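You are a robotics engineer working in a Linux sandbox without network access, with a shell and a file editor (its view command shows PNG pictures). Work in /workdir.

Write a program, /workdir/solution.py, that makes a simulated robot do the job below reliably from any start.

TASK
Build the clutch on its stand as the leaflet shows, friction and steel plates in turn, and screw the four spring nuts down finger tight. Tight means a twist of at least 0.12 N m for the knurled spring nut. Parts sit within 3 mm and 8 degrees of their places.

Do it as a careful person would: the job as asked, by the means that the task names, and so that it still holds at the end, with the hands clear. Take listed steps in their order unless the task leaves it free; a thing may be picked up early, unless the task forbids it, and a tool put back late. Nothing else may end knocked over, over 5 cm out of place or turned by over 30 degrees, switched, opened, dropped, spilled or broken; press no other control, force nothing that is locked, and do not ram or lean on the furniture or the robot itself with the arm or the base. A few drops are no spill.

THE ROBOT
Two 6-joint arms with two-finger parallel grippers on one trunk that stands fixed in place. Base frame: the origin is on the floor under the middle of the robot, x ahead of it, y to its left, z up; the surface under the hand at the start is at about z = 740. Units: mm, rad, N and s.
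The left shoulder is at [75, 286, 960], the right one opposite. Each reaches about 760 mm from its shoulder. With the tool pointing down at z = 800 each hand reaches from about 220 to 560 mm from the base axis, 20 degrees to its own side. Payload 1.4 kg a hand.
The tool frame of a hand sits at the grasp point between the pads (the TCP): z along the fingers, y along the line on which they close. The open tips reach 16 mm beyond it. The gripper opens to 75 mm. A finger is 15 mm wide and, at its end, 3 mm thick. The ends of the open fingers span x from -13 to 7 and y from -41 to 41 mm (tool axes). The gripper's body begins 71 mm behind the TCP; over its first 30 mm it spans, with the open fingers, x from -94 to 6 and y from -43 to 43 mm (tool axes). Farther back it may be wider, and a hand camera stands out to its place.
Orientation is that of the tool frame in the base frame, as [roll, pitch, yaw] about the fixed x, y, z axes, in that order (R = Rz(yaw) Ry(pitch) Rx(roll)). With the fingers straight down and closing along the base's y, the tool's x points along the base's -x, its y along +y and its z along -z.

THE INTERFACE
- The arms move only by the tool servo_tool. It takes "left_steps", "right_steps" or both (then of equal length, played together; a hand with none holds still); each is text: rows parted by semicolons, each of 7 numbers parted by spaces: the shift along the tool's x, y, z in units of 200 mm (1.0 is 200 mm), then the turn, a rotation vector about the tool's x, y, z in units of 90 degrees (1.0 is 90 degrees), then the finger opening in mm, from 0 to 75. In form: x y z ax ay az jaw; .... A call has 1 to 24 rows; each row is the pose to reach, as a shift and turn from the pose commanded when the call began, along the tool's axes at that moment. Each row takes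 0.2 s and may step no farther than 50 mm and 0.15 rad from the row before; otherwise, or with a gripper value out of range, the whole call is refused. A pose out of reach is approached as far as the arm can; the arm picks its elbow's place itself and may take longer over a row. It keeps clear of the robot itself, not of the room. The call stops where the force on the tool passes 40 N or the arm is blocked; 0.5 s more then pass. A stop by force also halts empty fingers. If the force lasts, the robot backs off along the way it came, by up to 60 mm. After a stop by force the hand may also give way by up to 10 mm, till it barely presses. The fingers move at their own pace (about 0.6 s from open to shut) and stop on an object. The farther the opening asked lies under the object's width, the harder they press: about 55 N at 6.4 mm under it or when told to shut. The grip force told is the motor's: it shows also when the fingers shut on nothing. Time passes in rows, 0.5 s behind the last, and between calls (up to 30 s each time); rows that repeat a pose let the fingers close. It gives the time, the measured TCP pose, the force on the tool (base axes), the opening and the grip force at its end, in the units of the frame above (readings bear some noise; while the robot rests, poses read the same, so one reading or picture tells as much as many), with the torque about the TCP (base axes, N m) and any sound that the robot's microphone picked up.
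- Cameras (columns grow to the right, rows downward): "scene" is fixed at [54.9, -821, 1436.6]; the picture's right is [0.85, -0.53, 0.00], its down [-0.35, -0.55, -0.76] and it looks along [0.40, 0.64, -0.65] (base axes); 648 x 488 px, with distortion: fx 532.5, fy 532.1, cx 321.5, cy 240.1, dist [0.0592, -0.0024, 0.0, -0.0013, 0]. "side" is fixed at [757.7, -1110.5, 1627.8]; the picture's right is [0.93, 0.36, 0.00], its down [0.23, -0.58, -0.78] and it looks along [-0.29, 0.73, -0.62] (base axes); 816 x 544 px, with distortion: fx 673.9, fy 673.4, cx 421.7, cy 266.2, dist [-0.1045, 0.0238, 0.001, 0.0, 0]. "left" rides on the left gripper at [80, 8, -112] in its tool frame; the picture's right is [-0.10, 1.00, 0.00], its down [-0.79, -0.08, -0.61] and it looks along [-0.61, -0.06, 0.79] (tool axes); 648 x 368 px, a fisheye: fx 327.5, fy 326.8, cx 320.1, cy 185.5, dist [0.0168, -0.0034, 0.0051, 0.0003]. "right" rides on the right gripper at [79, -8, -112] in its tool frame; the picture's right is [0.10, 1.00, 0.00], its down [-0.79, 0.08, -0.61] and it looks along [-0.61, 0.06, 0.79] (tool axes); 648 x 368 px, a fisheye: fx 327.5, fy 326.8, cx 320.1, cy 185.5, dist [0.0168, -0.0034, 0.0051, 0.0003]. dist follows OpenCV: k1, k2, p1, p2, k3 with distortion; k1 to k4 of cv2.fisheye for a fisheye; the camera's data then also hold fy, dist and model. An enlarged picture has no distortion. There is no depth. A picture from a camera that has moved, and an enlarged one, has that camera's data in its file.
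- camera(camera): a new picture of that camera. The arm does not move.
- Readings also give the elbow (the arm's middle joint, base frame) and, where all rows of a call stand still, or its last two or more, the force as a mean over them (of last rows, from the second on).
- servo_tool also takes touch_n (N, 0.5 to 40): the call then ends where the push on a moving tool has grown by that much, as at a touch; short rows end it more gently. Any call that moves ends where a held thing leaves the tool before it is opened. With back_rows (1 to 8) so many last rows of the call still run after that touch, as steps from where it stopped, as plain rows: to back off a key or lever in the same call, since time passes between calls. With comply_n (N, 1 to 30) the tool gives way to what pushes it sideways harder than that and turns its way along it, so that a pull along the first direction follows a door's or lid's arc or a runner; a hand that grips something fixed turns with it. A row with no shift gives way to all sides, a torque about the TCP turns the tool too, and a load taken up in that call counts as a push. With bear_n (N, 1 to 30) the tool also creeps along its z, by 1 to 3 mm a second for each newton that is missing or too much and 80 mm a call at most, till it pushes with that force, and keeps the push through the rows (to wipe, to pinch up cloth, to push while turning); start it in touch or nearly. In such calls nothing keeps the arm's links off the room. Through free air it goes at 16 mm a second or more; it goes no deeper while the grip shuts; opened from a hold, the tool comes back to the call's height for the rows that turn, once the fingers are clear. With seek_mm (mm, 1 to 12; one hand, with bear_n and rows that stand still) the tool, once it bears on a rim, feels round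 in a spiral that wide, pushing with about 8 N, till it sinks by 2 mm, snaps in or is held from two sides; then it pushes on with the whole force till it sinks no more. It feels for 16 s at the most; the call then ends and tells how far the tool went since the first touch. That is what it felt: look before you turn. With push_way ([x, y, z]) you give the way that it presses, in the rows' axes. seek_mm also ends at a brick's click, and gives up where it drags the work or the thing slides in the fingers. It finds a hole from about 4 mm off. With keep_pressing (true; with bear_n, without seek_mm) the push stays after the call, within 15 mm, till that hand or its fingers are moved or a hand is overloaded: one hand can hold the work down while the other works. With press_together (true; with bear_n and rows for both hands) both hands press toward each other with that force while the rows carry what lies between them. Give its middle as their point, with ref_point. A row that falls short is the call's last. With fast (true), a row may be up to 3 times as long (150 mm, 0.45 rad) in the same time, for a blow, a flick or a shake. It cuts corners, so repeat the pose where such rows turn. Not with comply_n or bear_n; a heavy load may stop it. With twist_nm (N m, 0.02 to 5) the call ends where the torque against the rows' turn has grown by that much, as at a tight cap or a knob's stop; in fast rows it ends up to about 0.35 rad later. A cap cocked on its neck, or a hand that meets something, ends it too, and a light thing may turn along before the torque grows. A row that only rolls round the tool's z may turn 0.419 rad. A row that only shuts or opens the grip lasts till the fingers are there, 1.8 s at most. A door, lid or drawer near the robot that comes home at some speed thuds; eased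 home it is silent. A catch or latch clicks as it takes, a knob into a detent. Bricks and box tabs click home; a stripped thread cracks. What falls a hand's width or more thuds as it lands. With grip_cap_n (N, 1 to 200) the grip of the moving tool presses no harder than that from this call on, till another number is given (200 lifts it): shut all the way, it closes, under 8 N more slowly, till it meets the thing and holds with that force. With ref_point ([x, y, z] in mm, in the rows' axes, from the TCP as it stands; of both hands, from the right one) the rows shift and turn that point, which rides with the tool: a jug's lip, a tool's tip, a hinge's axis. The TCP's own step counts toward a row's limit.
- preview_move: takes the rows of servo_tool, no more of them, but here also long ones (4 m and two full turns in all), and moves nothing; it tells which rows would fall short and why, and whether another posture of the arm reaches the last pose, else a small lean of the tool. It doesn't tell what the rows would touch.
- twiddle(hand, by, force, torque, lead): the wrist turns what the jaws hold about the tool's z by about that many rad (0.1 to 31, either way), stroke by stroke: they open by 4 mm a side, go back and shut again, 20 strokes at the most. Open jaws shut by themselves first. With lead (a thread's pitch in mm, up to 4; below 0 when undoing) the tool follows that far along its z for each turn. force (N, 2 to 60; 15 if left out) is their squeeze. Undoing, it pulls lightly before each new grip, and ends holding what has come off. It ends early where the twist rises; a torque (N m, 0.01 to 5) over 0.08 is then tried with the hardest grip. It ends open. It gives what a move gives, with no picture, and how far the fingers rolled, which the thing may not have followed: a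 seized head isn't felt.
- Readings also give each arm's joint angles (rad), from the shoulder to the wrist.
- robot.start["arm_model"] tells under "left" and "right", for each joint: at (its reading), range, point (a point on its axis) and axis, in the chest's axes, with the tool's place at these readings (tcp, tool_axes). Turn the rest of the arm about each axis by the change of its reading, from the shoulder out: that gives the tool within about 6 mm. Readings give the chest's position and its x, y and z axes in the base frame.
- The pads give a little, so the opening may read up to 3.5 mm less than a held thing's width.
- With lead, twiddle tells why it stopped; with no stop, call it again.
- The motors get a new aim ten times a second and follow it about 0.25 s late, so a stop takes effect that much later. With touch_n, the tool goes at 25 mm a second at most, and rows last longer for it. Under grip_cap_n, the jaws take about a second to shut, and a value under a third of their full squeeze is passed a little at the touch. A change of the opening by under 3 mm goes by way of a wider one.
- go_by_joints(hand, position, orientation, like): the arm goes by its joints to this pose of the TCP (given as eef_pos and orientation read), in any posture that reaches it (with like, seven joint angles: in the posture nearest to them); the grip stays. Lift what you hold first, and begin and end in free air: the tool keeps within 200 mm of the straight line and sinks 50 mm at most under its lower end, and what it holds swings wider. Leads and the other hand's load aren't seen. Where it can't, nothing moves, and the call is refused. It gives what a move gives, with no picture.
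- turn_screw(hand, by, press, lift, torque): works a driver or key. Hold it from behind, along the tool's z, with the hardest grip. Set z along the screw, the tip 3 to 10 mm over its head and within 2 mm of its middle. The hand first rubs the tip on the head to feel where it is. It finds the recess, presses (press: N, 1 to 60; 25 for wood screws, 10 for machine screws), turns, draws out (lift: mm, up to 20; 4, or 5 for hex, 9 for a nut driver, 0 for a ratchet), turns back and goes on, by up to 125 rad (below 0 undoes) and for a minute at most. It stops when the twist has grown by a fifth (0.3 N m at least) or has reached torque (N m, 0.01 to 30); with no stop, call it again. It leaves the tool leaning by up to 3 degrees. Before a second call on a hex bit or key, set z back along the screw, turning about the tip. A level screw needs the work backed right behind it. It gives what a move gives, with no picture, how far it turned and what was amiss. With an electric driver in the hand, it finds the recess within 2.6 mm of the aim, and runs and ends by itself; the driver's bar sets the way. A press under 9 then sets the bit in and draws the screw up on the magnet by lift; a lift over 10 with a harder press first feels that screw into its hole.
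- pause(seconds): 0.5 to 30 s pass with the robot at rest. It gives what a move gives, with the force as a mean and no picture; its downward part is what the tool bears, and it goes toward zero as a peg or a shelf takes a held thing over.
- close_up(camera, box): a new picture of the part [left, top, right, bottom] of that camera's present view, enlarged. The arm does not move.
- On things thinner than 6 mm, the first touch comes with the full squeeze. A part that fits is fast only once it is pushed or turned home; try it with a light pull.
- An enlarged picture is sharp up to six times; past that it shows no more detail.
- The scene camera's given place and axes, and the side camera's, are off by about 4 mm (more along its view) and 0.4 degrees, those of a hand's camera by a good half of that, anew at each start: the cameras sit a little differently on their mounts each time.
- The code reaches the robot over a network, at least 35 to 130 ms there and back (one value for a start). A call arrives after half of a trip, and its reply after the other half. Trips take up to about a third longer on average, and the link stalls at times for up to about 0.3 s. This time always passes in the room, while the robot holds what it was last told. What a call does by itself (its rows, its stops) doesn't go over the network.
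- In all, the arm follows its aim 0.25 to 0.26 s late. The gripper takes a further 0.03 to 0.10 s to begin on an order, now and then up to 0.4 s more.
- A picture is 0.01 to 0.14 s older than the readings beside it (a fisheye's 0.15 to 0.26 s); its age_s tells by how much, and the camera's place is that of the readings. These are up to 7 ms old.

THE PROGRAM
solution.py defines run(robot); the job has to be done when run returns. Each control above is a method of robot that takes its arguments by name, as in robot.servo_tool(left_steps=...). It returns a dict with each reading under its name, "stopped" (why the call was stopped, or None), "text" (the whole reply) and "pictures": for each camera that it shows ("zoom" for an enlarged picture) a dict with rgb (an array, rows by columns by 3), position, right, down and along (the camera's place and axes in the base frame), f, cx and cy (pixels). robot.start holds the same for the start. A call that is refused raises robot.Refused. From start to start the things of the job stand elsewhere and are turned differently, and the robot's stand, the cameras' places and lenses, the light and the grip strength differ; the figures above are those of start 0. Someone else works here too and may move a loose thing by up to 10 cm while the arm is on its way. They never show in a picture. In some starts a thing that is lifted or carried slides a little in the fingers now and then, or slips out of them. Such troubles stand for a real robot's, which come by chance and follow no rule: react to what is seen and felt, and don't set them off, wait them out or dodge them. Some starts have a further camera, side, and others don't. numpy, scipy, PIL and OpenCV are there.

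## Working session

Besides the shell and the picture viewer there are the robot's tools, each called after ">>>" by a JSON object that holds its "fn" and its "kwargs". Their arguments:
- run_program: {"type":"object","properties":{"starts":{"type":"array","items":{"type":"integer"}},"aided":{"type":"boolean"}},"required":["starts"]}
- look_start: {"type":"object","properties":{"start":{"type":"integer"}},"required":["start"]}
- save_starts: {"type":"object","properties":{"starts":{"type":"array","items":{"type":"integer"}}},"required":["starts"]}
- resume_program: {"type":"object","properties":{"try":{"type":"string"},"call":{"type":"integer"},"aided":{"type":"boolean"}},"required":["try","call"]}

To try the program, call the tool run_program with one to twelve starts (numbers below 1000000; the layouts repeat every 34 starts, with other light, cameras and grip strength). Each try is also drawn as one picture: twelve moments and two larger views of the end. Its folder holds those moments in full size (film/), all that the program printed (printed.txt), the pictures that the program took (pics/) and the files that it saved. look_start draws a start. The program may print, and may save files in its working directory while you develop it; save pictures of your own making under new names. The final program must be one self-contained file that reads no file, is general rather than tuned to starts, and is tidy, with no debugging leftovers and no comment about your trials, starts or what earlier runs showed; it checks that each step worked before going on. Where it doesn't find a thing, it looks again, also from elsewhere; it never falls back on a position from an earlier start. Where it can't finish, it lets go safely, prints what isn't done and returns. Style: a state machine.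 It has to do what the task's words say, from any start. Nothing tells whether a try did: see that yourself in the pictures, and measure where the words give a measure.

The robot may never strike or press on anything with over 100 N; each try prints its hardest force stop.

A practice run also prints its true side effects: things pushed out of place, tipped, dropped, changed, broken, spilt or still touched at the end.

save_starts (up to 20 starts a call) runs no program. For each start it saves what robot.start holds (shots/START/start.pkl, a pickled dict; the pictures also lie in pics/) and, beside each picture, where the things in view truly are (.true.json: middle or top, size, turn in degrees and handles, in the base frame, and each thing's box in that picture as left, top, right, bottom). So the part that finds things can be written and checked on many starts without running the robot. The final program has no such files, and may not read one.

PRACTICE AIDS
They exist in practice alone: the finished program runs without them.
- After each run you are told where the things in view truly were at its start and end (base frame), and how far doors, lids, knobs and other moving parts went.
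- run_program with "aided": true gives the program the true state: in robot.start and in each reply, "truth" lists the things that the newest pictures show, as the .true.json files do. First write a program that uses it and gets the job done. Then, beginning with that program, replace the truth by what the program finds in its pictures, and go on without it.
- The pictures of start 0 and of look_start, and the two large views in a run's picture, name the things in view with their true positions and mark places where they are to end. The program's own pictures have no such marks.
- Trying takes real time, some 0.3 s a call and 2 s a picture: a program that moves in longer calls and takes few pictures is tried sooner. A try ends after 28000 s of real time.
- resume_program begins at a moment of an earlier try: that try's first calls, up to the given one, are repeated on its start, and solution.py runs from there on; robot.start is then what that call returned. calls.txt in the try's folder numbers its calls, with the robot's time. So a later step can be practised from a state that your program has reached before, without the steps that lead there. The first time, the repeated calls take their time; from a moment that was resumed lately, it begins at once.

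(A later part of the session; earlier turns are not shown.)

```bash
cd /workdir; ls; wc -l src/*.py exp/*.py; cat src/a_geometry.py src/b_shapes.py
```

```text
base.py
build.py
exp
lib.py
mock.py
pics
runs
sheet.py
shots
solution.py
src
src_v1
start0
tr.py
v
   131 src/a_geometry.py
   204 src/b_shapes.py
   167 src/c_vision.py
   192 src/d_arm.py
   158 src/e_room.py
   225 src/f_finding.py
   218 src/g_plan.py
   104 src/h_rig.py
    12 exp/a1.py
    34 exp/a2.py
    12 exp/a3.py
    10 exp/a4.py
    20 exp/a5.py
    17 exp/a6.py
    47 exp/a7.py
    27 exp/a8.py
    22 exp/a9.py
    12 exp/b1.py
    23 exp/b2.py
    27 exp/b3.py
    19 exp/b4.py
    15 exp/b5.py
    14 exp/b6.py
    30 exp/b7.py
    25 exp/b8.py
    11 exp/c1.py
    43 exp/c2.py
    18 exp/c3.py
    11 exp/c4.py
    30 exp/c5.py
     9 exp/c6.py
    30 exp/c7.py
    11 exp/c8.py
     4 exp/c9.py
    77 exp/core0.py
    37 exp/dev.py
    89 exp/g1.py
    23 exp/g2.py
    28 exp/g3.py
    47 exp/h1.py
   138 exp/h2.py
    28 exp/h3.py
    49 exp/h4.py
    27 exp/k1.py
    15 exp/kd.py
    35 exp/p1.py
    27 exp/shapes0.py
    11 exp/t1.py
    12 exp/t2.py
     6 exp/v1.py
    16 exp/v10.py
     7 exp/v2.py
     7 exp/v3.py
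    24 exp/v4.py
    15 exp/v5.py
    21 exp/v6.py
    18 exp/v7.py
    11 exp/v8.py
    15 exp/v9.py
    77 exp/vis0.py
  2792 total
import cv2
import numpy as np
from numpy.linalg import inv, norm
from scipy.optimize import least_squares
from scipy.spatial import ConvexHull
from scipy.spatial.transform import Rotation

# ---------------------------------------------------------------------------
# Geometry. Lengths are in mm and poses are 4 x 4 matrices. The work is done in
# the stand's frame: its origin is on the shaft's axis, at the top of the red base.
# ---------------------------------------------------------------------------

DEG = np.pi / 180
EX, EY, EZ = np.eye(3)
ORIGIN = np.eye(4)


def unit(v):
    return v / np.maximum(norm(v, axis=-1, keepdims=True), 1e-12)


def rot(vector):
    return Rotation.from_rotvec(np.array(vector, float)).as_matrix()


def rotvec(R):
    return Rotation.from_matrix(np.array(R)).as_rotvec()


def pose(place=(0, 0, 0), R=np.eye(3)):
    T = np.eye(4)
    T[:3, :3], T[:3, 3] = R, place
    return T


def spin(degrees):
    return pose(R=rot(EZ * degrees * DEG))


def raised(T, height):
    return pose(EZ * height) @ T


def carry(T, points):
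    return np.asarray(points, float) @ T[:3, :3].T + T[:3, 3]


def nudged(T, step):
    """T shifted by step[:3] and turned about its own origin by step[3:]."""
    return pose(T[:3, 3] + step[:3], rot(step[3:]) @ T[:3, :3])


def step_to(A, B):
    """The step that nudges A into B."""
    return np.r_[B[:3, 3] - A[:3, 3], rotvec(B[:3, :3] @ A[:3, :3].T)]


def yaw_of(T):
    return np.arctan2(T[1, 0] - T[0, 1], T[0, 0] + T[1, 1]) / DEG


def tilt_of(T):
    return np.arccos(np.clip(T[2, 2], -1, 1)) / DEG


def wrap(angle, period=360):
    return (angle + period / 2) % period - period / 2


def hand_pose(place, yaw=0, tilt=0, lean=0):
    """Fingers down; tilt swings the tips away from the camera, about the closing line."""
    R = rot(EZ * yaw * DEG) @ rot(-EY * tilt * DEG) @ rot(EX * lean * DEG)
    return pose(place, R @ np.diag([-1.0, 1, -1]))


class Chain:
    """Kinematics of one arm, for many joint vectors at once."""

    JOINTS = [0, 1, 3, 4, 5, 6]

    def __init__(self, model, chest):
        self.zero = np.array(model["at"])[self.JOINTS]
        self.low, self.high = np.array(model["range"])[self.JOINTS].T
        self.points = np.array(model["point"])[self.JOINTS] + chest
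        self.axes = unit(np.array(model["axis"])[self.JOINTS])
        self.home = pose(np.array(model["tcp"]) + chest, rot(rotvec(np.array(model["tool_axes"]).T)))
        self.twists = np.zeros((6, 4, 4))
        for twist, axis, point in zip(self.twists, self.axes, self.points):
            twist[:3, :3] = np.cross(np.eye(3), axis)
            twist[:3, 3] = np.cross(point, axis)

    def frames(self, q):
        """Tool poses, and a point and the direction of each joint's axis."""
        turn = (np.atleast_2d(q) - self.zero)[..., None, None]
        links = np.eye(4) + np.sin(turn) * self.twists + (1 - np.cos(turn)) * (self.twists @ self.twists)
        for j in range(1, 6):
            links[:, j] = links[:, j - 1] @ links[:, j]
        points = np.einsum("njab,jb->nja", links[..., :3, :3], self.points) + links[..., :3, 3]
        axes = np.einsum("njab,jb->nja", links[..., :3, :3], self.axes)
        return links[:, 5] @ self.home, points, axes

    def tool(self, q):
        T = self.frames(q)[0]
        return T if np.ndim(q) > 1 else T[0]

    def guess(self, targets):
        wrist = targets[:, :3, 3] - 190 * targets[:, :3, 2] - self.points[0]
        q = np.tile([0, 0.6, 1.2, 1.3, np.pi / 2, 0], (len(targets), 1))
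        q[:, 0] = np.arctan2(wrist[:, 1], wrist[:, 0])
        heading = np.arctan2(-targets[:, 0, 1], targets[:, 1, 1])
        q[:, 5] = np.clip(wrap(q[:, 0] - heading, 2 * np.pi), self.low[5], self.high[5])
        return q

    def solve(self, targets, seed=None):
        """Joint vectors for the tool poses, and which of them reach their pose."""
        q = self.guess(targets) if seed is None else np.array(np.broadcast_to(seed, (len(targets), 6)))
        todo = np.arange(len(q))
        for _ in range(40):
            T, points, axes = self.frames(q[todo])
            turn = rotvec(targets[todo, :3, :3] @ T[:, :3, :3].transpose(0, 2, 1))
            error = np.c_[targets[todo, :3, 3] - T[:, :3, 3], 200 * turn]
            J = np.concatenate([np.cross(axes, T[:, None, :3, 3] - points), 200 * axes], 2)
            step = np.linalg.solve(J @ J.transpose(0, 2, 1) + 9 * np.eye(6), J @ error[..., None])[..., 0]
            step /= np.maximum(1, np.abs(step).max(1, keepdims=True) / 0.35)
            q[todo] = np.clip(q[todo] + step, self.low, self.high)
            todo = todo[np.abs(error).max(1) > 0.02]
            if not len(todo):
                break
        reached = np.ones(len(q), bool)
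        reached[todo] = False
        return q, reached


# ---------------------------------------------------------------------------
# Shapes: what each thing looks like, as rings and convex blocks about its z.
# ---------------------------------------------------------------------------

def ring(inner, outer, bottom, top, x=0, y=0):
    return x, y, inner, outer, bottom, top


def tube(inner, outer, bottom, top, chamfer, countersink):
    """Two rings that make one with its outer and inner rims broken."""
    low = max(chamfer, countersink)
    return [ring(inner, outer, bottom + low, top - low), ring(inner + countersink, outer - chamfer, bottom, top)]


def block(*layers):
    """Corners of a convex block from its rectangles (z, x from, x to, half width in y)."""
    return np.array([(x, y, z) for z, x0, x1, w in layers for x in (x0, x1) for y in (-w, w)], float)


def cuboid(x, y, half_x, half_y, bottom, top):
    return block(*[(z, x - half_x, x + half_x, half_y) for z in (bottom, top)]) + y * EY


def around(count, corners, first=0):
    return [carry(spin(first + 360 * k / count), corners) for k in range(count)]


class Shape:
    """Gives the edges that an eye sees of a solid, and tells what the solid hides."""

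    SKIN = 0.15

    def __init__(self, rings=(), blocks=(), circles=(), lines=(), spacing=2.0):
        self.rings, self.spacing = np.array(rings, float).reshape(-1, 6), spacing
        circles, lines, faces = list(circles), list(lines), []
        for x, y, inner, outer, bottom, top in self.rings:
            circles += [(x, y, r, z) for r in (inner, outer) if r for z in (bottom, top)]
        for corners in blocks:
            hull = ConvexHull(corners)
            faces.append(np.unique(hull.equations.round(5), axis=0))
            for i, j in np.ndindex(hull.neighbors.shape):
                k = hull.neighbors[i, j]
                if k > i and hull.equations[i, :3] @ hull.equations[k, :3] < 0.97:
                    lines.append(corners[np.delete(hull.simplices[i], j)])
        most = max(map(len, faces), default=1)
        self.faces = np.array([np.resize(f, (most, 4)) for f in faces]).reshape(-1, most, 4)
        pieces = [self.circle(*c) for c in circles] + [self.line(*ends) for ends in lines]
        self.creases = np.vstack(pieces)

    def circle(self, x, y, radius, z):
        a = np.linspace(0, 2 * np.pi, int(2 * np.pi * radius / self.spacing) + 4, endpoint=False)
        c, s, o = np.cos(a), np.sin(a), 0 * a
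        return np.c_[x + radius * c, y + radius * s, z + o, -s, c, o]

    def line(self, a, b):
        a, b = np.array(a, float), np.array(b, float)
        count = int(round(norm(b - a) / self.spacing))
        along = (np.arange(count)[:, None] + 0.5) / max(count, 1)
        return np.c_[a + along * (b - a), np.tile(unit(b - a), (count, 1))]

    def edges(self, eye):
        """Points and tangents of the edges in view of the eye, in the shape's frame."""
        pieces = [self.creases]
        for x, y, _, radius, bottom, top in self.rings:
            dx, dy = eye[:2] - (x, y)
            if np.hypot(dx, dy) > 1.05 * radius:
                for side in (-1, 1):
                    a = np.arctan2(dy, dx) + side * np.arccos(radius / np.hypot(dx, dy))
                    foot = x + radius * np.cos(a), y + radius * np.sin(a)
                    pieces.append(self.line((*foot, bottom), (*foot, top)))
        edges = np.vstack(pieces)
        edges = edges[~self.hides(eye, edges[:, :3])]
        return edges[:, :3], edges[:, 3:]

    def hides(self, eye, points, skin=SKIN):
        """Which points the solid, shrunk by skin, hides from the eye."""
        way = eye - points + 1e-7
        x, y, inner, outer, bottom, top = self.rings.T[..., None]
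        px, py, flat = points[:, 0] - x, points[:, 1] - y, (way[:, :2] ** 2).sum(1)
        nearest = -(px * way[:, 0] + py * way[:, 1]) / flat
        miss = px ** 2 + py ** 2 - nearest ** 2 * flat
        wall = np.sqrt(np.maximum((outer - skin) ** 2 - miss, 0) / flat)
        bore = np.sqrt(np.maximum((inner > 0) * (inner + skin) ** 2 - miss, 0) / flat)
        a, b = (bottom + skin - points[:, 2]) / way[:, 2], (top - skin - points[:, 2]) / way[:, 2]
        enter = np.maximum(np.maximum(np.minimum(a, b), nearest - wall), 0)
        leave = np.minimum(np.minimum(np.maximum(a, b), nearest + wall), 1)
        hidden = ((leave > enter) & ((enter < nearest - bore) | (leave > nearest + bore))).any(0)
        if len(self.faces):
            rate = self.faces[..., :3] @ way.T
            cross = -(self.faces[..., :3] @ points.T + self.faces[..., 3:] + skin) / rate
            enter = np.where(rate < 0, cross, 0).max(1)
            hidden |= (np.where(rate > 0, cross, 1).min(1) > np.maximum(enter, 0)).any(0)
        return hidden


def finger_shape():
    """The finger on the tool's +y side as the hand camera sees it, with its pad at y = 0."""
    layers = [(15.5, -2.25, 6, 2.55), (13, -7.25, 6.5, 2.75), (0, -19, 6.5, 5), (-12, -25.5, 6.5, 7),
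              (-30, -38.5, 6.5, 14.5), (-48, -50.5, 6.5, 22)]
    corners = [np.array([(x, y, z) for x in (x0, x1) for y in (0, t)], float) for z, x0, x1, t in layers]
    pairs = list(zip(corners, corners[1:]))
    shape = Shape(blocks=[np.vstack(pair) for pair in pairs], spacing=1)
    lines = [(a[3], b[3]) for a, b in pairs] + [(a[0], b[0]) for a, b in pairs[:4]]
    lines += [corners[0][ends] for ends in ([2, 3], [0, 2], [0, 1])]
    shape.creases = np.vstack([shape.line(*ends) for ends in lines])
    return shape


def basket_shape():
    def half(side):
        layers = (8.1, 0, 0), (26.5, 0, 0), (29, 2.5, 1.5)
        return np.array([(x, side * y, z) for z, cut, thin in layers for x, y in (
            (51.4 + thin, 0), (55.15, 0), (49.7 + thin + cut / 5, 13.4 - cut), (53.15 + cut / 5, 14.1 - cut))])
    rivets = [(33.1 * np.cos(a), 33.1 * np.sin(a), 4, 8.6) for a in np.arange(8) * np.pi / 4]
    return Shape([ring(13.5, 58.8, 0, 5.3), ring(13.5, 16, 5.3, 18.3), ring(16, 54.9, 5.3, 8.1)],
                 around(8, half(1), 22.5) + around(8, half(-1), 22.5), rivets, spacing=2.5)


def hub_shape():
    posts = [ring(0, *size, *post) for post in POSTS for size in ((4.5, 16.5, 40.75), (3, 42.25, 52.25))]
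    teeth = around(12, block((3.75, 33, 38.3, 3.75), (14.75, 33, 38.3, 3.75), (18.5, 33, 35, 0.3)))
    square = around(4, [(6.5, -6.5, 16.5), (6.5, 6.5, 16.5)])
    return Shape([ring(0, 49.75, 0, 3.75), ring(32, 34, 3.75, 18.5), ring(0, 32, 3.75, 16.5)] + posts,
                 teeth, lines=square, spacing=2.5)


def pressure_plate_shape():
    return Shape([ring(9, 49.2, 0, 7), ring(14.9, 17.4, 7, 16.9), ring(9, 14.9, 7, 12.1)],
                 around(4, block((7, 30.1, 46.4, 1.25), (8.2, 30.1, 46.4, 1.25))),
                 [(*post, 5.3, 7) for post in POSTS])


class Kind:
    """A sort of part. Its origin is the middle of its underside.

    period: the turn in degrees after which it looks alike, 0 if it is round.
    grip: its width between the pads, the height of the pinch, and how far the fingertips
    reach below the pinch. bulk: rings that enclose it.
    """

    def __init__(self, name, shape, period, grip, bulk=None):
        self.name, self.shape, self.period = name, shape, period
        self.width, self.pinch, self.reach = grip
        self.bulk = shape.rings * (1, 1, 0, 1, 1, 1) if bulk is None else np.array(bulk, float)
        self.radius, self.height = self.bulk[:, 3].max(), self.bulk[:, 5].max()
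        self.large = self.radius > 30
        a = np.arange(16) * np.pi / 8
        self.skin = np.vstack([np.c_[x + r * np.cos(a), y + r * np.sin(a), z + 0 * a]
                               for x, y, _, r, *ends in self.bulk[:3] for z in np.linspace(*ends, 2 if self.large else 5)])


POSTS = [(18.75, 18.75), (18.75, -18.75), (-18.75, 18.75), (-18.75, -18.75)]
FINGER = finger_shape()
PALM = Shape(blocks=[block((-100, -94, 10, 75), (-53, -94, 10, 75))])
STAND = Shape(
    [ring(0, 20.8, 0, 10), ring(0, 8.4, 10, 29.7)],
    [block((-12, -60.65, 60.65, 60.65), (0, -59.85, 59.85, 59.85)),
     block((29.7, -5.9, 5.9, 5.9), (38.6, -5.9, 5.9, 5.9), (42.5, -3.1, 3.1, 3.1))],
    spacing=3)

# The stand's board, with the rails, pegs and block that are made to hold the parts.
BOARD_TOP, TABLE_TOP, RAIL_TOP = -16, -26, -9.5
BOARD = -65.5, 0, 161, 440, TABLE_TOP, BOARD_TOP
BLOCK = -188, -112.5, 14.5, 14.5, BOARD_TOP, -3
RAILS = [(x, y + side, 51, 3.2, BOARD_TOP, RAIL_TOP) for side in (-26, 26)
         for x, y in ((14.5, 215), (14.5, 360), (-142.5, 360), (14.5, -360), (-142.5, -360))]
PEGS = [ring(0, 4, BOARD_TOP, RAIL_TOP, -120, y) for y in (-66.5, -22, 22, 66.5)]
PEDESTAL = ring(0, 14, BOARD_TOP, -9, -187.5, 112.5)
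TRAY = Shape(PEGS, [cuboid(*box) for box in [BOARD, BLOCK] + RAILS], [(*BLOCK[:2], 6, BLOCK[5])], spacing=3)

BUSH = Kind("bush", Shape(tube(8.9, 12.06, 0, 18.1, 1, 0.7), spacing=1), 0, (24, 11, 6))
BASKET = Kind("basket", basket_shape(), 45, (32, 14, 5),
              [ring(0, 58.5, 0, 9), ring(0, 16, 0, 18.3), ring(51, 55.2, 0, 29)])
WASHER = Kind("thrust washer", Shape([ring(9, 16, 0, 1.9)], spacing=1), 0, (32, 1, 4))
HUB = Kind("hub", hub_shape(), 90, (62, 34, 9),
           [ring(0, 49.75, 0, 3.75), ring(0, 38.3, 0, 18.5)]
           + [ring(0, radius, 0, top, *post) for post in POSTS for radius, top in ((4.5, 41), (3, 52.5))])
FRICTION_PLATE = Kind(
    "friction plate", Shape([ring(39.8, 49.5, 0, 3)], around(8, block((0.7, 48.5, 54.9, 6), (2.5, 48.5, 54.9, 6)))),
    45, (9.75, 1.5, 4.5), [ring(39.8, 55, 0, 3)])
STEEL_PLATE = Kind(
    "steel plate", Shape([ring(39.4, 49.4, 0, 1.6)], around(12, block((0, 36.2, 39.7, 4.7), (1.6, 36.2, 39.7, 4.7)), 15)),
    30, (13.2, 0.8, 4.2), [ring(36.3, 49.5, 0, 2)])
PRESSURE_PLATE = Kind("pressure plate", pressure_plate_shape(), 90, (35, 13, 5),
                      [ring(0, 49.5, 0, 8), ring(0, 17.5, 0, 17)])
BEARING = Kind(
    "release bearing",
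    Shape(tube(6.05, 14, 0, 8, 0.35, 0.4), circles=[(0, 0, r, z) for r in (8.25, 12) for z in (0, 8)], spacing=1),
    0, (28, 6, 3.5))
SPRING = Kind("spring", Shape([ring(5.45, 7.3, 0.7, 19.3)], spacing=0.8), 0, (14.6, 10.5, 5.5), [ring(0, 7.3, 0, 20)])
NUT = Kind("spring nut", Shape(tube(2.6, 8, 0, 11.8, 0.6, 0.6), spacing=0.8), 0, (16, 7.5, 5))
PIN = Kind("lifter pin", Shape([ring(0, 5.65, 0, 10.2), ring(0, 9, 10.2, 18.3)], spacing=0.8), 0, (18, 15, 4))
PLATES = FRICTION_PLATE, STEEL_PLATE


def alone(shape):
    return [(shape, ORIGIN)]


def fingers(opening):
    side = pose(EY * opening / 2)
    return [(FINGER, side), (FINGER, np.diag([1.0, -1, 1, 1]) @ side)]
```

```bash
cd /workdir; cat src/c_vision.py src/d_arm.py
```

```text
# ---------------------------------------------------------------------------
# Vision: fitting shapes to the edges in a picture.
# ---------------------------------------------------------------------------

def eye_of(picture):
    axes = np.array([picture["right"], picture["down"], picture["along"]], float).T
    return pose(picture["position"], rot(rotvec(axes)))


class View:
    """An undistorted picture and the pose of its camera.

    Solids may stand in the way: the hand, blockers that are roughly known, and neighbours
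    that are known exactly.
    """

    def __init__(self, picture, eye, hand):
        self.eye, self.hand, self.blockers, self.neighbours = eye, hand, [], []
        self.f, self.centre = picture["f"], np.array([picture["cx"], picture["cy"]])
        self.rgb = cv2.GaussianBlur(picture["rgb"].astype(np.float32), (0, 0), 0.8)
        self.tone = 8 * np.sqrt(self.rgb + 6)
        self.size = np.array(self.rgb.shape[1::-1])
        self.maps = {}

    def project(self, points):
        local = (np.atleast_2d(points) - self.eye[:3, 3]) @ self.eye[:3, :3]
        return self.f * local[:, :2] / np.maximum(local[:, 2:], 1e-3) + self.centre

    def rays(self, pixels):
        flat = (np.atleast_2d(pixels) - self.centre) / self.f
        return np.c_[flat, np.ones(len(flat))] @ self.eye[:3, :3].T

    def at_height(self, pixels, z):
        rays = self.rays(pixels)
        return self.eye[:3, 3] + rays * (z - self.eye[2, 3]) / np.minimum(rays[:, 2:], -1e-3)

    def scale(self, point):
        """Pixels to the mm at a point."""
        return self.f / max((point - self.eye[:3, 3]) @ self.eye[:3, 2], 1)

    def inside(self, pixels, margin=4):
        return ((pixels > margin) & (pixels < self.size - 1 - margin)).all(1)

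    def shows(self, points, others=()):
        seen = self.inside(self.project(points))
        for solids, skin in ((self.hand + self.blockers, -1.2), (self.neighbours + list(others), Shape.SKIN)):
            for shape, T in solids:
                back = inv(T)
                seen[seen] = ~shape.hides(carry(back, self.eye[:3, 3]), carry(back, points[seen]), skin)
        return seen

    def silhouette(self, points):
        """The mask of the convex hull of the points."""
        mask = np.zeros(self.size[::-1], np.uint8)
        return cv2.fillConvexPoly(mask, cv2.convexHull(self.project(points).clip(-9999, 9999).astype(np.int32)), 1) > 0

    def sample(self, image, pixels):
        pixels = pixels.astype(np.float32)
        return cv2.remap(image, pixels[..., 0], pixels[..., 1], cv2.INTER_LINEAR, borderMode=cv2.BORDER_REPLICATE)

    def outline(self, body, T):
        """Edges in view of a body (shapes with their poses in its frame) at T: points, pixels, normals."""
        solids = [(shape, T @ local) for shape, local in body]
        points, ahead = [], []
        for k, (shape, place) in enumerate(solids):
            edge, tangent = shape.edges(carry(inv(place), self.eye[:3, 3]))
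            seen = self.shows(carry(place, edge), solids[:k] + solids[k + 1:])
            points.append(carry(place, edge[seen]))
            ahead.append(carry(place, edge[seen] + 0.01 * tangent[seen]))
        points, ahead = np.vstack(points), np.vstack(ahead)
        pixels = self.project(points)
        along = unit(self.project(ahead) - pixels)
        return points, pixels, np.c_[along[:, 1], -along[:, 0]]

    def nearest_edges(self, pixels, normals, reach):
        """Along each normal: the offset of the likeliest edge, and its strength."""
        span = int(np.ceil(reach)) + 2
        steps = np.arange(-span, span + 1)
        line = pixels[:, None] + steps[:, None] * normals[:, None]
        aside = 1.5 * normals[:, None, ::-1] * (1, -1)
        profile = sum(self.sample(self.tone, line + k * aside) for k in (-1, 0, 1)) / 3
        slope = norm(profile[:, 2:] - profile[:, :-2], axis=2)
        a, b, c = slope[:, :-2], slope[:, 1:-1], slope[:, 2:]
        strength = b / (b + 12) * ((b >= a) & (b >= c) & (b > 2.5))
        best = (strength * np.exp(-1.5 * (steps[2:-2] / reach) ** 2)).argmax(1)
        a, b, c, strength = (m[np.arange(len(best)), best] for m in (a, b, c, strength))
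        return steps[2:-2][best] + 0.5 * (a - c) / np.minimum(a - 2 * b + c, -1e-6) * (strength > 0), strength

    def edge_maps(self, shrink):
        """For eight directions, how strong an edge runs near each pixel of the shrunken picture."""
        if shrink not in self.maps:
            small = cv2.resize(self.tone, None, fx=1 / shrink, fy=1 / shrink, interpolation=cv2.INTER_AREA)
            gx, gy = cv2.Sobel(small, -1, 1, 0) / 4, cv2.Sobel(small, -1, 0, 1) / 4
            maps = np.array([norm(np.cos(a) * gx + np.sin(a) * gy, axis=2) for a in np.arange(8) * np.pi / 8])
            maps = np.maximum(maps - 0.7 * np.roll(maps, 4, 0) - 1, 0)
            self.maps[shrink] = np.array([cv2.GaussianBlur(m / (m + 12), (0, 0), 0.9) for m in maps], np.float32)
        return self.maps[shrink]


class Fit:
    """A pose found in a picture; match tells how well the shape's edges are borne out."""

    def __init__(self, T, match=0.0, count=0):
        self.T, self.match, self.count = T, match, count


def refine(view, body, T, expected, doubt, reaches):
    """Draws the body's edges onto the picture's edges. doubt: mm along and degrees about x, y, z."""
    prior = np.diag(1 / (np.array(doubt, float) * [1, 1, 1, DEG, DEG, DEG]) ** 2)
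    for reach in reaches:
        points, pixels, normals = view.outline(body, T)
        if len(points) < 12:
            return Fit(T)
        offset, strength = view.nearest_edges(pixels, normals, reach)
        local, goal = carry(inv(T), points), pixels + offset[:, None] * normals
        for width in np.maximum(0.7, reach * np.array([0.7, 0.5, 0.4, 0.3])):
            points = carry(T, local)
            pixels = view.project(points)
            depth = (points - view.eye[:3, 3]) @ view.eye[:3, 2]
            pull = np.c_[view.f * normals, -(normals * (pixels - view.centre)).sum(1)] @ view.eye[:3, :3].T
            pull /= depth[:, None]
            error, J = ((pixels - goal) * normals).sum(1), np.c_[pull, np.cross(points - T[:3, 3], pull)]
            weight = strength / (1 + (error / width) ** 2) ** 2 * min(1, 150 / len(error)) / width ** 2
            slope = J.T @ (weight * error) + prior @ step_to(expected, T)
            T = nudged(T, -np.linalg.solve(J.T @ (J * weight[:, None]) + prior, slope))
    return Fit(T, float(np.mean(strength * np.exp(-0.5 * error ** 2))), len(error))


def scan(view, body, guesses, span, grain, peaks=1):
    """Slides each guess over the picture by up to span mm, in steps of grain mm; best first."""
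    scale = view.scale(guesses[0][:3, 3])
    shrink = max(1.0, round(2 * grain * scale) / 2)
    reach = int(np.ceil(span * scale / shrink))
    maps = np.pad(view.edge_maps(shrink), ((0, 0), (reach + 1,) * 2, (reach + 1,) * 2))
    windows = np.lib.stride_tricks.sliding_window_view(maps, (2 * reach + 1,) * 2, (1, 2))
    results = []
    for T in guesses:
        _, pixels, normals = view.outline(body, T)
        if len(pixels) < 12:
            continue
        some = slice(None, None, len(pixels) // 400 + 1)
        u, v = np.round((pixels[some] + 0.5) / shrink + 0.5).astype(int).T
        direction = np.round(np.arctan2(normals[some, 1], normals[some, 0]) * 8 / np.pi).astype(int) % 8
        score = windows[direction, v, u].mean(0)
        for _ in range(peaks):
            row, column = np.unravel_index(score.argmax(), score.shape)
            middle = view.project(T[:3, 3]) + shrink * np.array([column - reach, row - reach])
            place = view.eye[:3, 3] + view.rays(middle)[0] * view.f / view.scale(T[:3, 3])
            results.append(Fit(pose(place, T[:3, :3]), score.max(), len(pixels)))
            score[max(row - 2, 0):row + 3, max(column - 2, 0):column + 3] = 0
    return sorted(results, key=lambda fit: -fit.match)


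def best_of(fits):
    return max(fits, key=lambda fit: fit.match)


def locate(view, body, expected, doubt, span, turns=(0,), grain=0.8, tries=5):
    """Finds a body within span mm across the line of sight, and within its doubt in depth."""
    sight = unit(expected[:3, 3] - view.eye[:3, 3])
    depths = np.arange(-(doubt[2] // 1.5), doubt[2] // 1.5 + 1) * 2.5
    guesses = [pose(sight * depth) @ expected @ spin(turn) for depth in depths for turn in turns]
    starts = [fit.T for fit in scan(view, body, guesses, span, grain, 2)[:tries]] or [expected]
    fit = best_of(refine(view, body, T, pose(expected[:3, 3], T[:3, :3]), doubt, (7, 4, 2.5)) for T in starts)
    return refine(view, body, fit.T, expected @ spin(yaw_of(inv(expected) @ fit.T)), doubt, (3, 2, 2))


# ---------------------------------------------------------------------------
# One arm: soft joints with friction, read at the motors, and a camera on the hand.
# ---------------------------------------------------------------------------

class Trouble(Exception):
    """A step did not work out."""


class Arm:
    FRICTION = np.array([0.33, 0.9, 0.8, 0.7, 0.45, 0.4]) * DEG  # how far each joint trails its aim
    QUIVER = np.array([0.35, 0.9, -0.75, 0.6, 0.45, 0.4]) * DEG  # a wobble that frees the joints of it
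    BACKLASH = np.array([0.14, 0, 0, 0, 0, 0.08]) * DEG          # how far each link trails its motor
    SWING = 2, 2, 1.7, 1.4, 1.1, 0.7, 0
    WIDE = 140, 0, 507, 367

    def __init__(self, robot, side):
        start = robot.start
        self.robot, self.side = robot, side
        self.chain = Chain(start["arm_model"][side], np.array(start["chest position"]))
        self.q = self.chain.zero
        self.play, self.sag = np.zeros(6), np.zeros(6)
        self.read(start)
        self.aim = self.q.copy()
        self.jaw = float(np.clip(self.opening, 0, 75))
        self.offsets = np.zeros(6)
        self.calibrated = self.frame = pose((-480, 0, -766))
        picture = start["pictures"].get(side) or robot.camera(camera=side)["pictures"][side]
        self.mount = inv(self.chain.tool(self.q)) @ eye_of(picture)
        self.lens = picture["f"], np.array([picture["cx"], picture["cy"]]), np.array(picture["rgb"].shape[1::-1])

    def read(self, reply):
        R = Rotation.from_euler("xyz", reply[self.side + "_orientation"]).as_matrix()
        rough = np.array(reply[self.side + "_joint angles"])[Chain.JOINTS]
        q, reached = self.chain.solve(pose(reply[self.side + "_eef_pos"], R)[None], rough)
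        q = q[0] if reached[0] and np.abs(q[0] - rough).max() < DEG else rough
        self.play = np.clip(self.play - (q - self.q), -self.BACKLASH, self.BACKLASH)
        self.q = q
        self.opening = reply[self.side + "_opening"]
        self.squeeze = reply[self.side + "_gripper_force"]
        self.force = np.array(reply[self.side + "_ft_force"])
        self.torque = np.array(reply[self.side + "_ft_torque"])

    @property
    def links(self):
        return self.q + self.play

    @property
    def tool(self):
        return self.tool_at(self.links)

    def tool_at(self, links):
        return self.frame @ self.chain.tool(links + self.offsets)

    def span(self, point):
        """The level vector from the arm's base to the point."""
        return (point - carry(self.frame, self.chain.points[0])) * (1, 1, 0)

    def bearing(self, point):
        dx, dy, _ = self.span(point)
        return np.arctan2(dy, dx) / DEG

    def solve(self, targets, seed=None):
        """Link angles that bring the true tool to the targets, and the degrees to spare at the limits."""
        targets = inv(self.frame) @ np.array(targets).reshape(-1, 4, 4)
        q, reached = self.chain.solve(targets, None if seed is None else seed + self.offsets)
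        q -= self.offsets
        elbow = self.chain.frames(q)[1][:, 1:4]
        bend = np.arccos((unit(elbow[:, 1] - elbow[:, 0]) * unit(elbow[:, 2] - elbow[:, 1])).sum(1).clip(-1, 1))
        spare = np.minimum(np.minimum(q - self.chain.low, self.chain.high - q).min(1) / DEG - 3, bend / DEG - 22)
        return q, np.where(reached, spare, -90)

    def angles_for(self, targets):
        for seed in (self.links, None):
            q, spare = self.solve(targets, seed)
            if spare.min() > -2:
                return q
        raise Trouble("a pose is out of reach")

    def send(self, aims, jaws=None, **options):
        """Plays joint aims as rows, splitting steps that are too long. Tells why it stopped, if it did."""
        jaws = np.broadcast_to(self.jaw if jaws is None else np.clip(jaws, 0, 75), len(aims))
        limit = np.array([47, 0.14]) * (3 if options.get("fast") else 1)
        rows, last = [], self.aim
        for aim, jaw in zip(aims, jaws):
            count = 1
            while True:
                piece = np.linspace(last, aim, count + 1)
                T = self.chain.tool(piece)
                step = inv(T[:-1]) @ T[1:]
                length = max(norm(step[:, :3, 3], axis=1).max() / limit[0],
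                             norm(rotvec(step[:, :3, :3]), axis=1).max() / limit[1])
                if length <= 1:
                    break
                count = max(count + 1, int(count * length))
            rows += [(q, jaw) for q in piece[1:]]
            last = aim
        for first in range(0, len(rows), 24):
            batch = rows[first:first + 24]
            steps = inv(self.chain.tool(self.aim)) @ self.chain.tool(np.array([q for q, _ in batch]))
            numbers = np.c_[steps[:, :3, 3] / 200, rotvec(steps[:, :3, :3]) / (np.pi / 2), [j for _, j in batch]]
            text = "; ".join(" ".join("%.6f" % x for x in row) for row in numbers)
            reply = self.robot.servo_tool(**{self.side + "_steps": text}, **options)
            self.read(reply)
            self.aim, self.jaw = batch[-1]
            stopped = reply["stopped"] or ("out of reach" in reply["text"] and "out of reach")
            if stopped:
                self.aim = self.q.copy()
                return stopped
        return None

    def move(self, aims, jaws=None, **options):
        stopped = self.send(aims, jaws, **options)
        if stopped:
            raise Trouble(stopped)

    def grip(self, jaw, **options):
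        self.move([self.aim] * 2, jaw, **options)

    def line(self, target, count):
        """Link angles along the straight line to target."""
        start = self.tool
        return self.angles_for([nudged(start, step_to(start, target) * k / count) for k in range(1, count + 1)])

    def rush(self, path, jaw=None):
        """Goes along the link angles to within a few mm, aiming beyond each by the joints' friction."""
        path = np.array(path)
        ways = np.clip(np.diff(np.vstack([self.links, path]), axis=0) / (0.5 * DEG), -1, 1)
        self.move(np.repeat(path + self.sag + ways * self.FRICTION, 2, axis=0), jaw)

    def quiver(self, path, jaw=None):
        """Goes along the link angles, one to a row, with a wobble that dies away at the end."""
        swing = np.r_[np.full(len(path), self.SWING[0]), self.SWING]
        swing[-2::-2] *= -1
        path = np.vstack([path] + [path[-1]] * len(self.SWING))
        self.move(path + self.sag + swing[:, None] * self.QUIVER, jaw)
        self.play = np.zeros(6)

    def glide(self, target, jaw=None, pace=10):
        """Goes straight toward target, and tells how far from it the tool came to rest."""
        self.quiver(self.line(target, int(np.clip(norm(target[:3, 3] - self.tool[:3, 3]) / pace + 1, 1, 16))), jaw)
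        return self.tool[:3, 3] - target[:3, 3]

    def settle(self, target, within=(0.8, 1.0), jaw=None, tries=4, gain=0.6):
        """Comes to within so many mm, level and in height, of a target in free air."""
        goal = self.angles_for([target])[0]
        for _ in range(tries):
            long_way = norm(target[:3, 3] - self.tool[:3, 3]) > 8
            miss = self.glide(target, jaw)
            if norm(miss) > 50:
                raise Trouble("something is in the hand's way")
            self.aim = self.aim - (0.9 if norm(miss) > 5 else 0.25 if long_way else gain) * (goal - self.links)
            if norm(miss[:2]) < within[0] and abs(miss[2]) < within[1]:
                break
        return miss

    def nodded(self, links, height):
        """The link angles after the shoulder alone has raised the tool by height."""
        reach = norm(self.span(self.tool_at(links)[:3, 3])) - 20
        return links - np.eye(6)[1] * height / reach

    def dip(self, depth, slack=True):
        """Lowers the tool by the shoulder alone, so that friction holds the other joints where they are."""
        before = self.tool[2, 3]
        first = self.aim + np.eye(6)[1] * self.FRICTION[1] * slack
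        self.move(np.linspace(first, self.nodded(first, -depth), 5))
        return before - self.tool[2, 3]

    def look(self, point=None, radius=None):
        """An enlarged picture of the ball about point, or of the middle of the camera's view."""
        tool = self.tool
        eye, box = tool @ self.mount, self.WIDE
        if point is not None:
            f, centre, size = self.lens
            local = carry(inv(eye), point)
            middle = centre + f * np.arctan2(norm(local[:2]), local[2]) * unit(local[:2])
            half = np.clip(f * np.arctan(radius / norm(local)), 54, size[1] / 2 - 1)
            middle = np.clip(middle, half, size - 1 - half)
            box = np.r_[middle - half, middle + half]
        picture = self.robot.close_up(camera=self.side, box=[int(x) for x in box])["pictures"]["zoom"]
        return View(picture, eye, [(shape, tool @ T) for shape, T in fingers(self.opening) + alone(PALM)])

    def find_fingers(self):
        """Learns from the open fingers' outline how the camera sits on the hand."""
        view = self.look()
        view.eye, view.hand, body = self.mount, [], fingers(75)
        rough = scan(view, body, [ORIGIN], 7, 0.5)[0]
        fit = refine(view, body, rough.T, ORIGIN, [3, 3, 3, 0.3, 0.3, 0.3], (6, 4, 3, 2, 2))
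        if fit.match > 0.4:
            self.mount = inv(fit.T) @ self.mount
        return fit.match > 0.4
```

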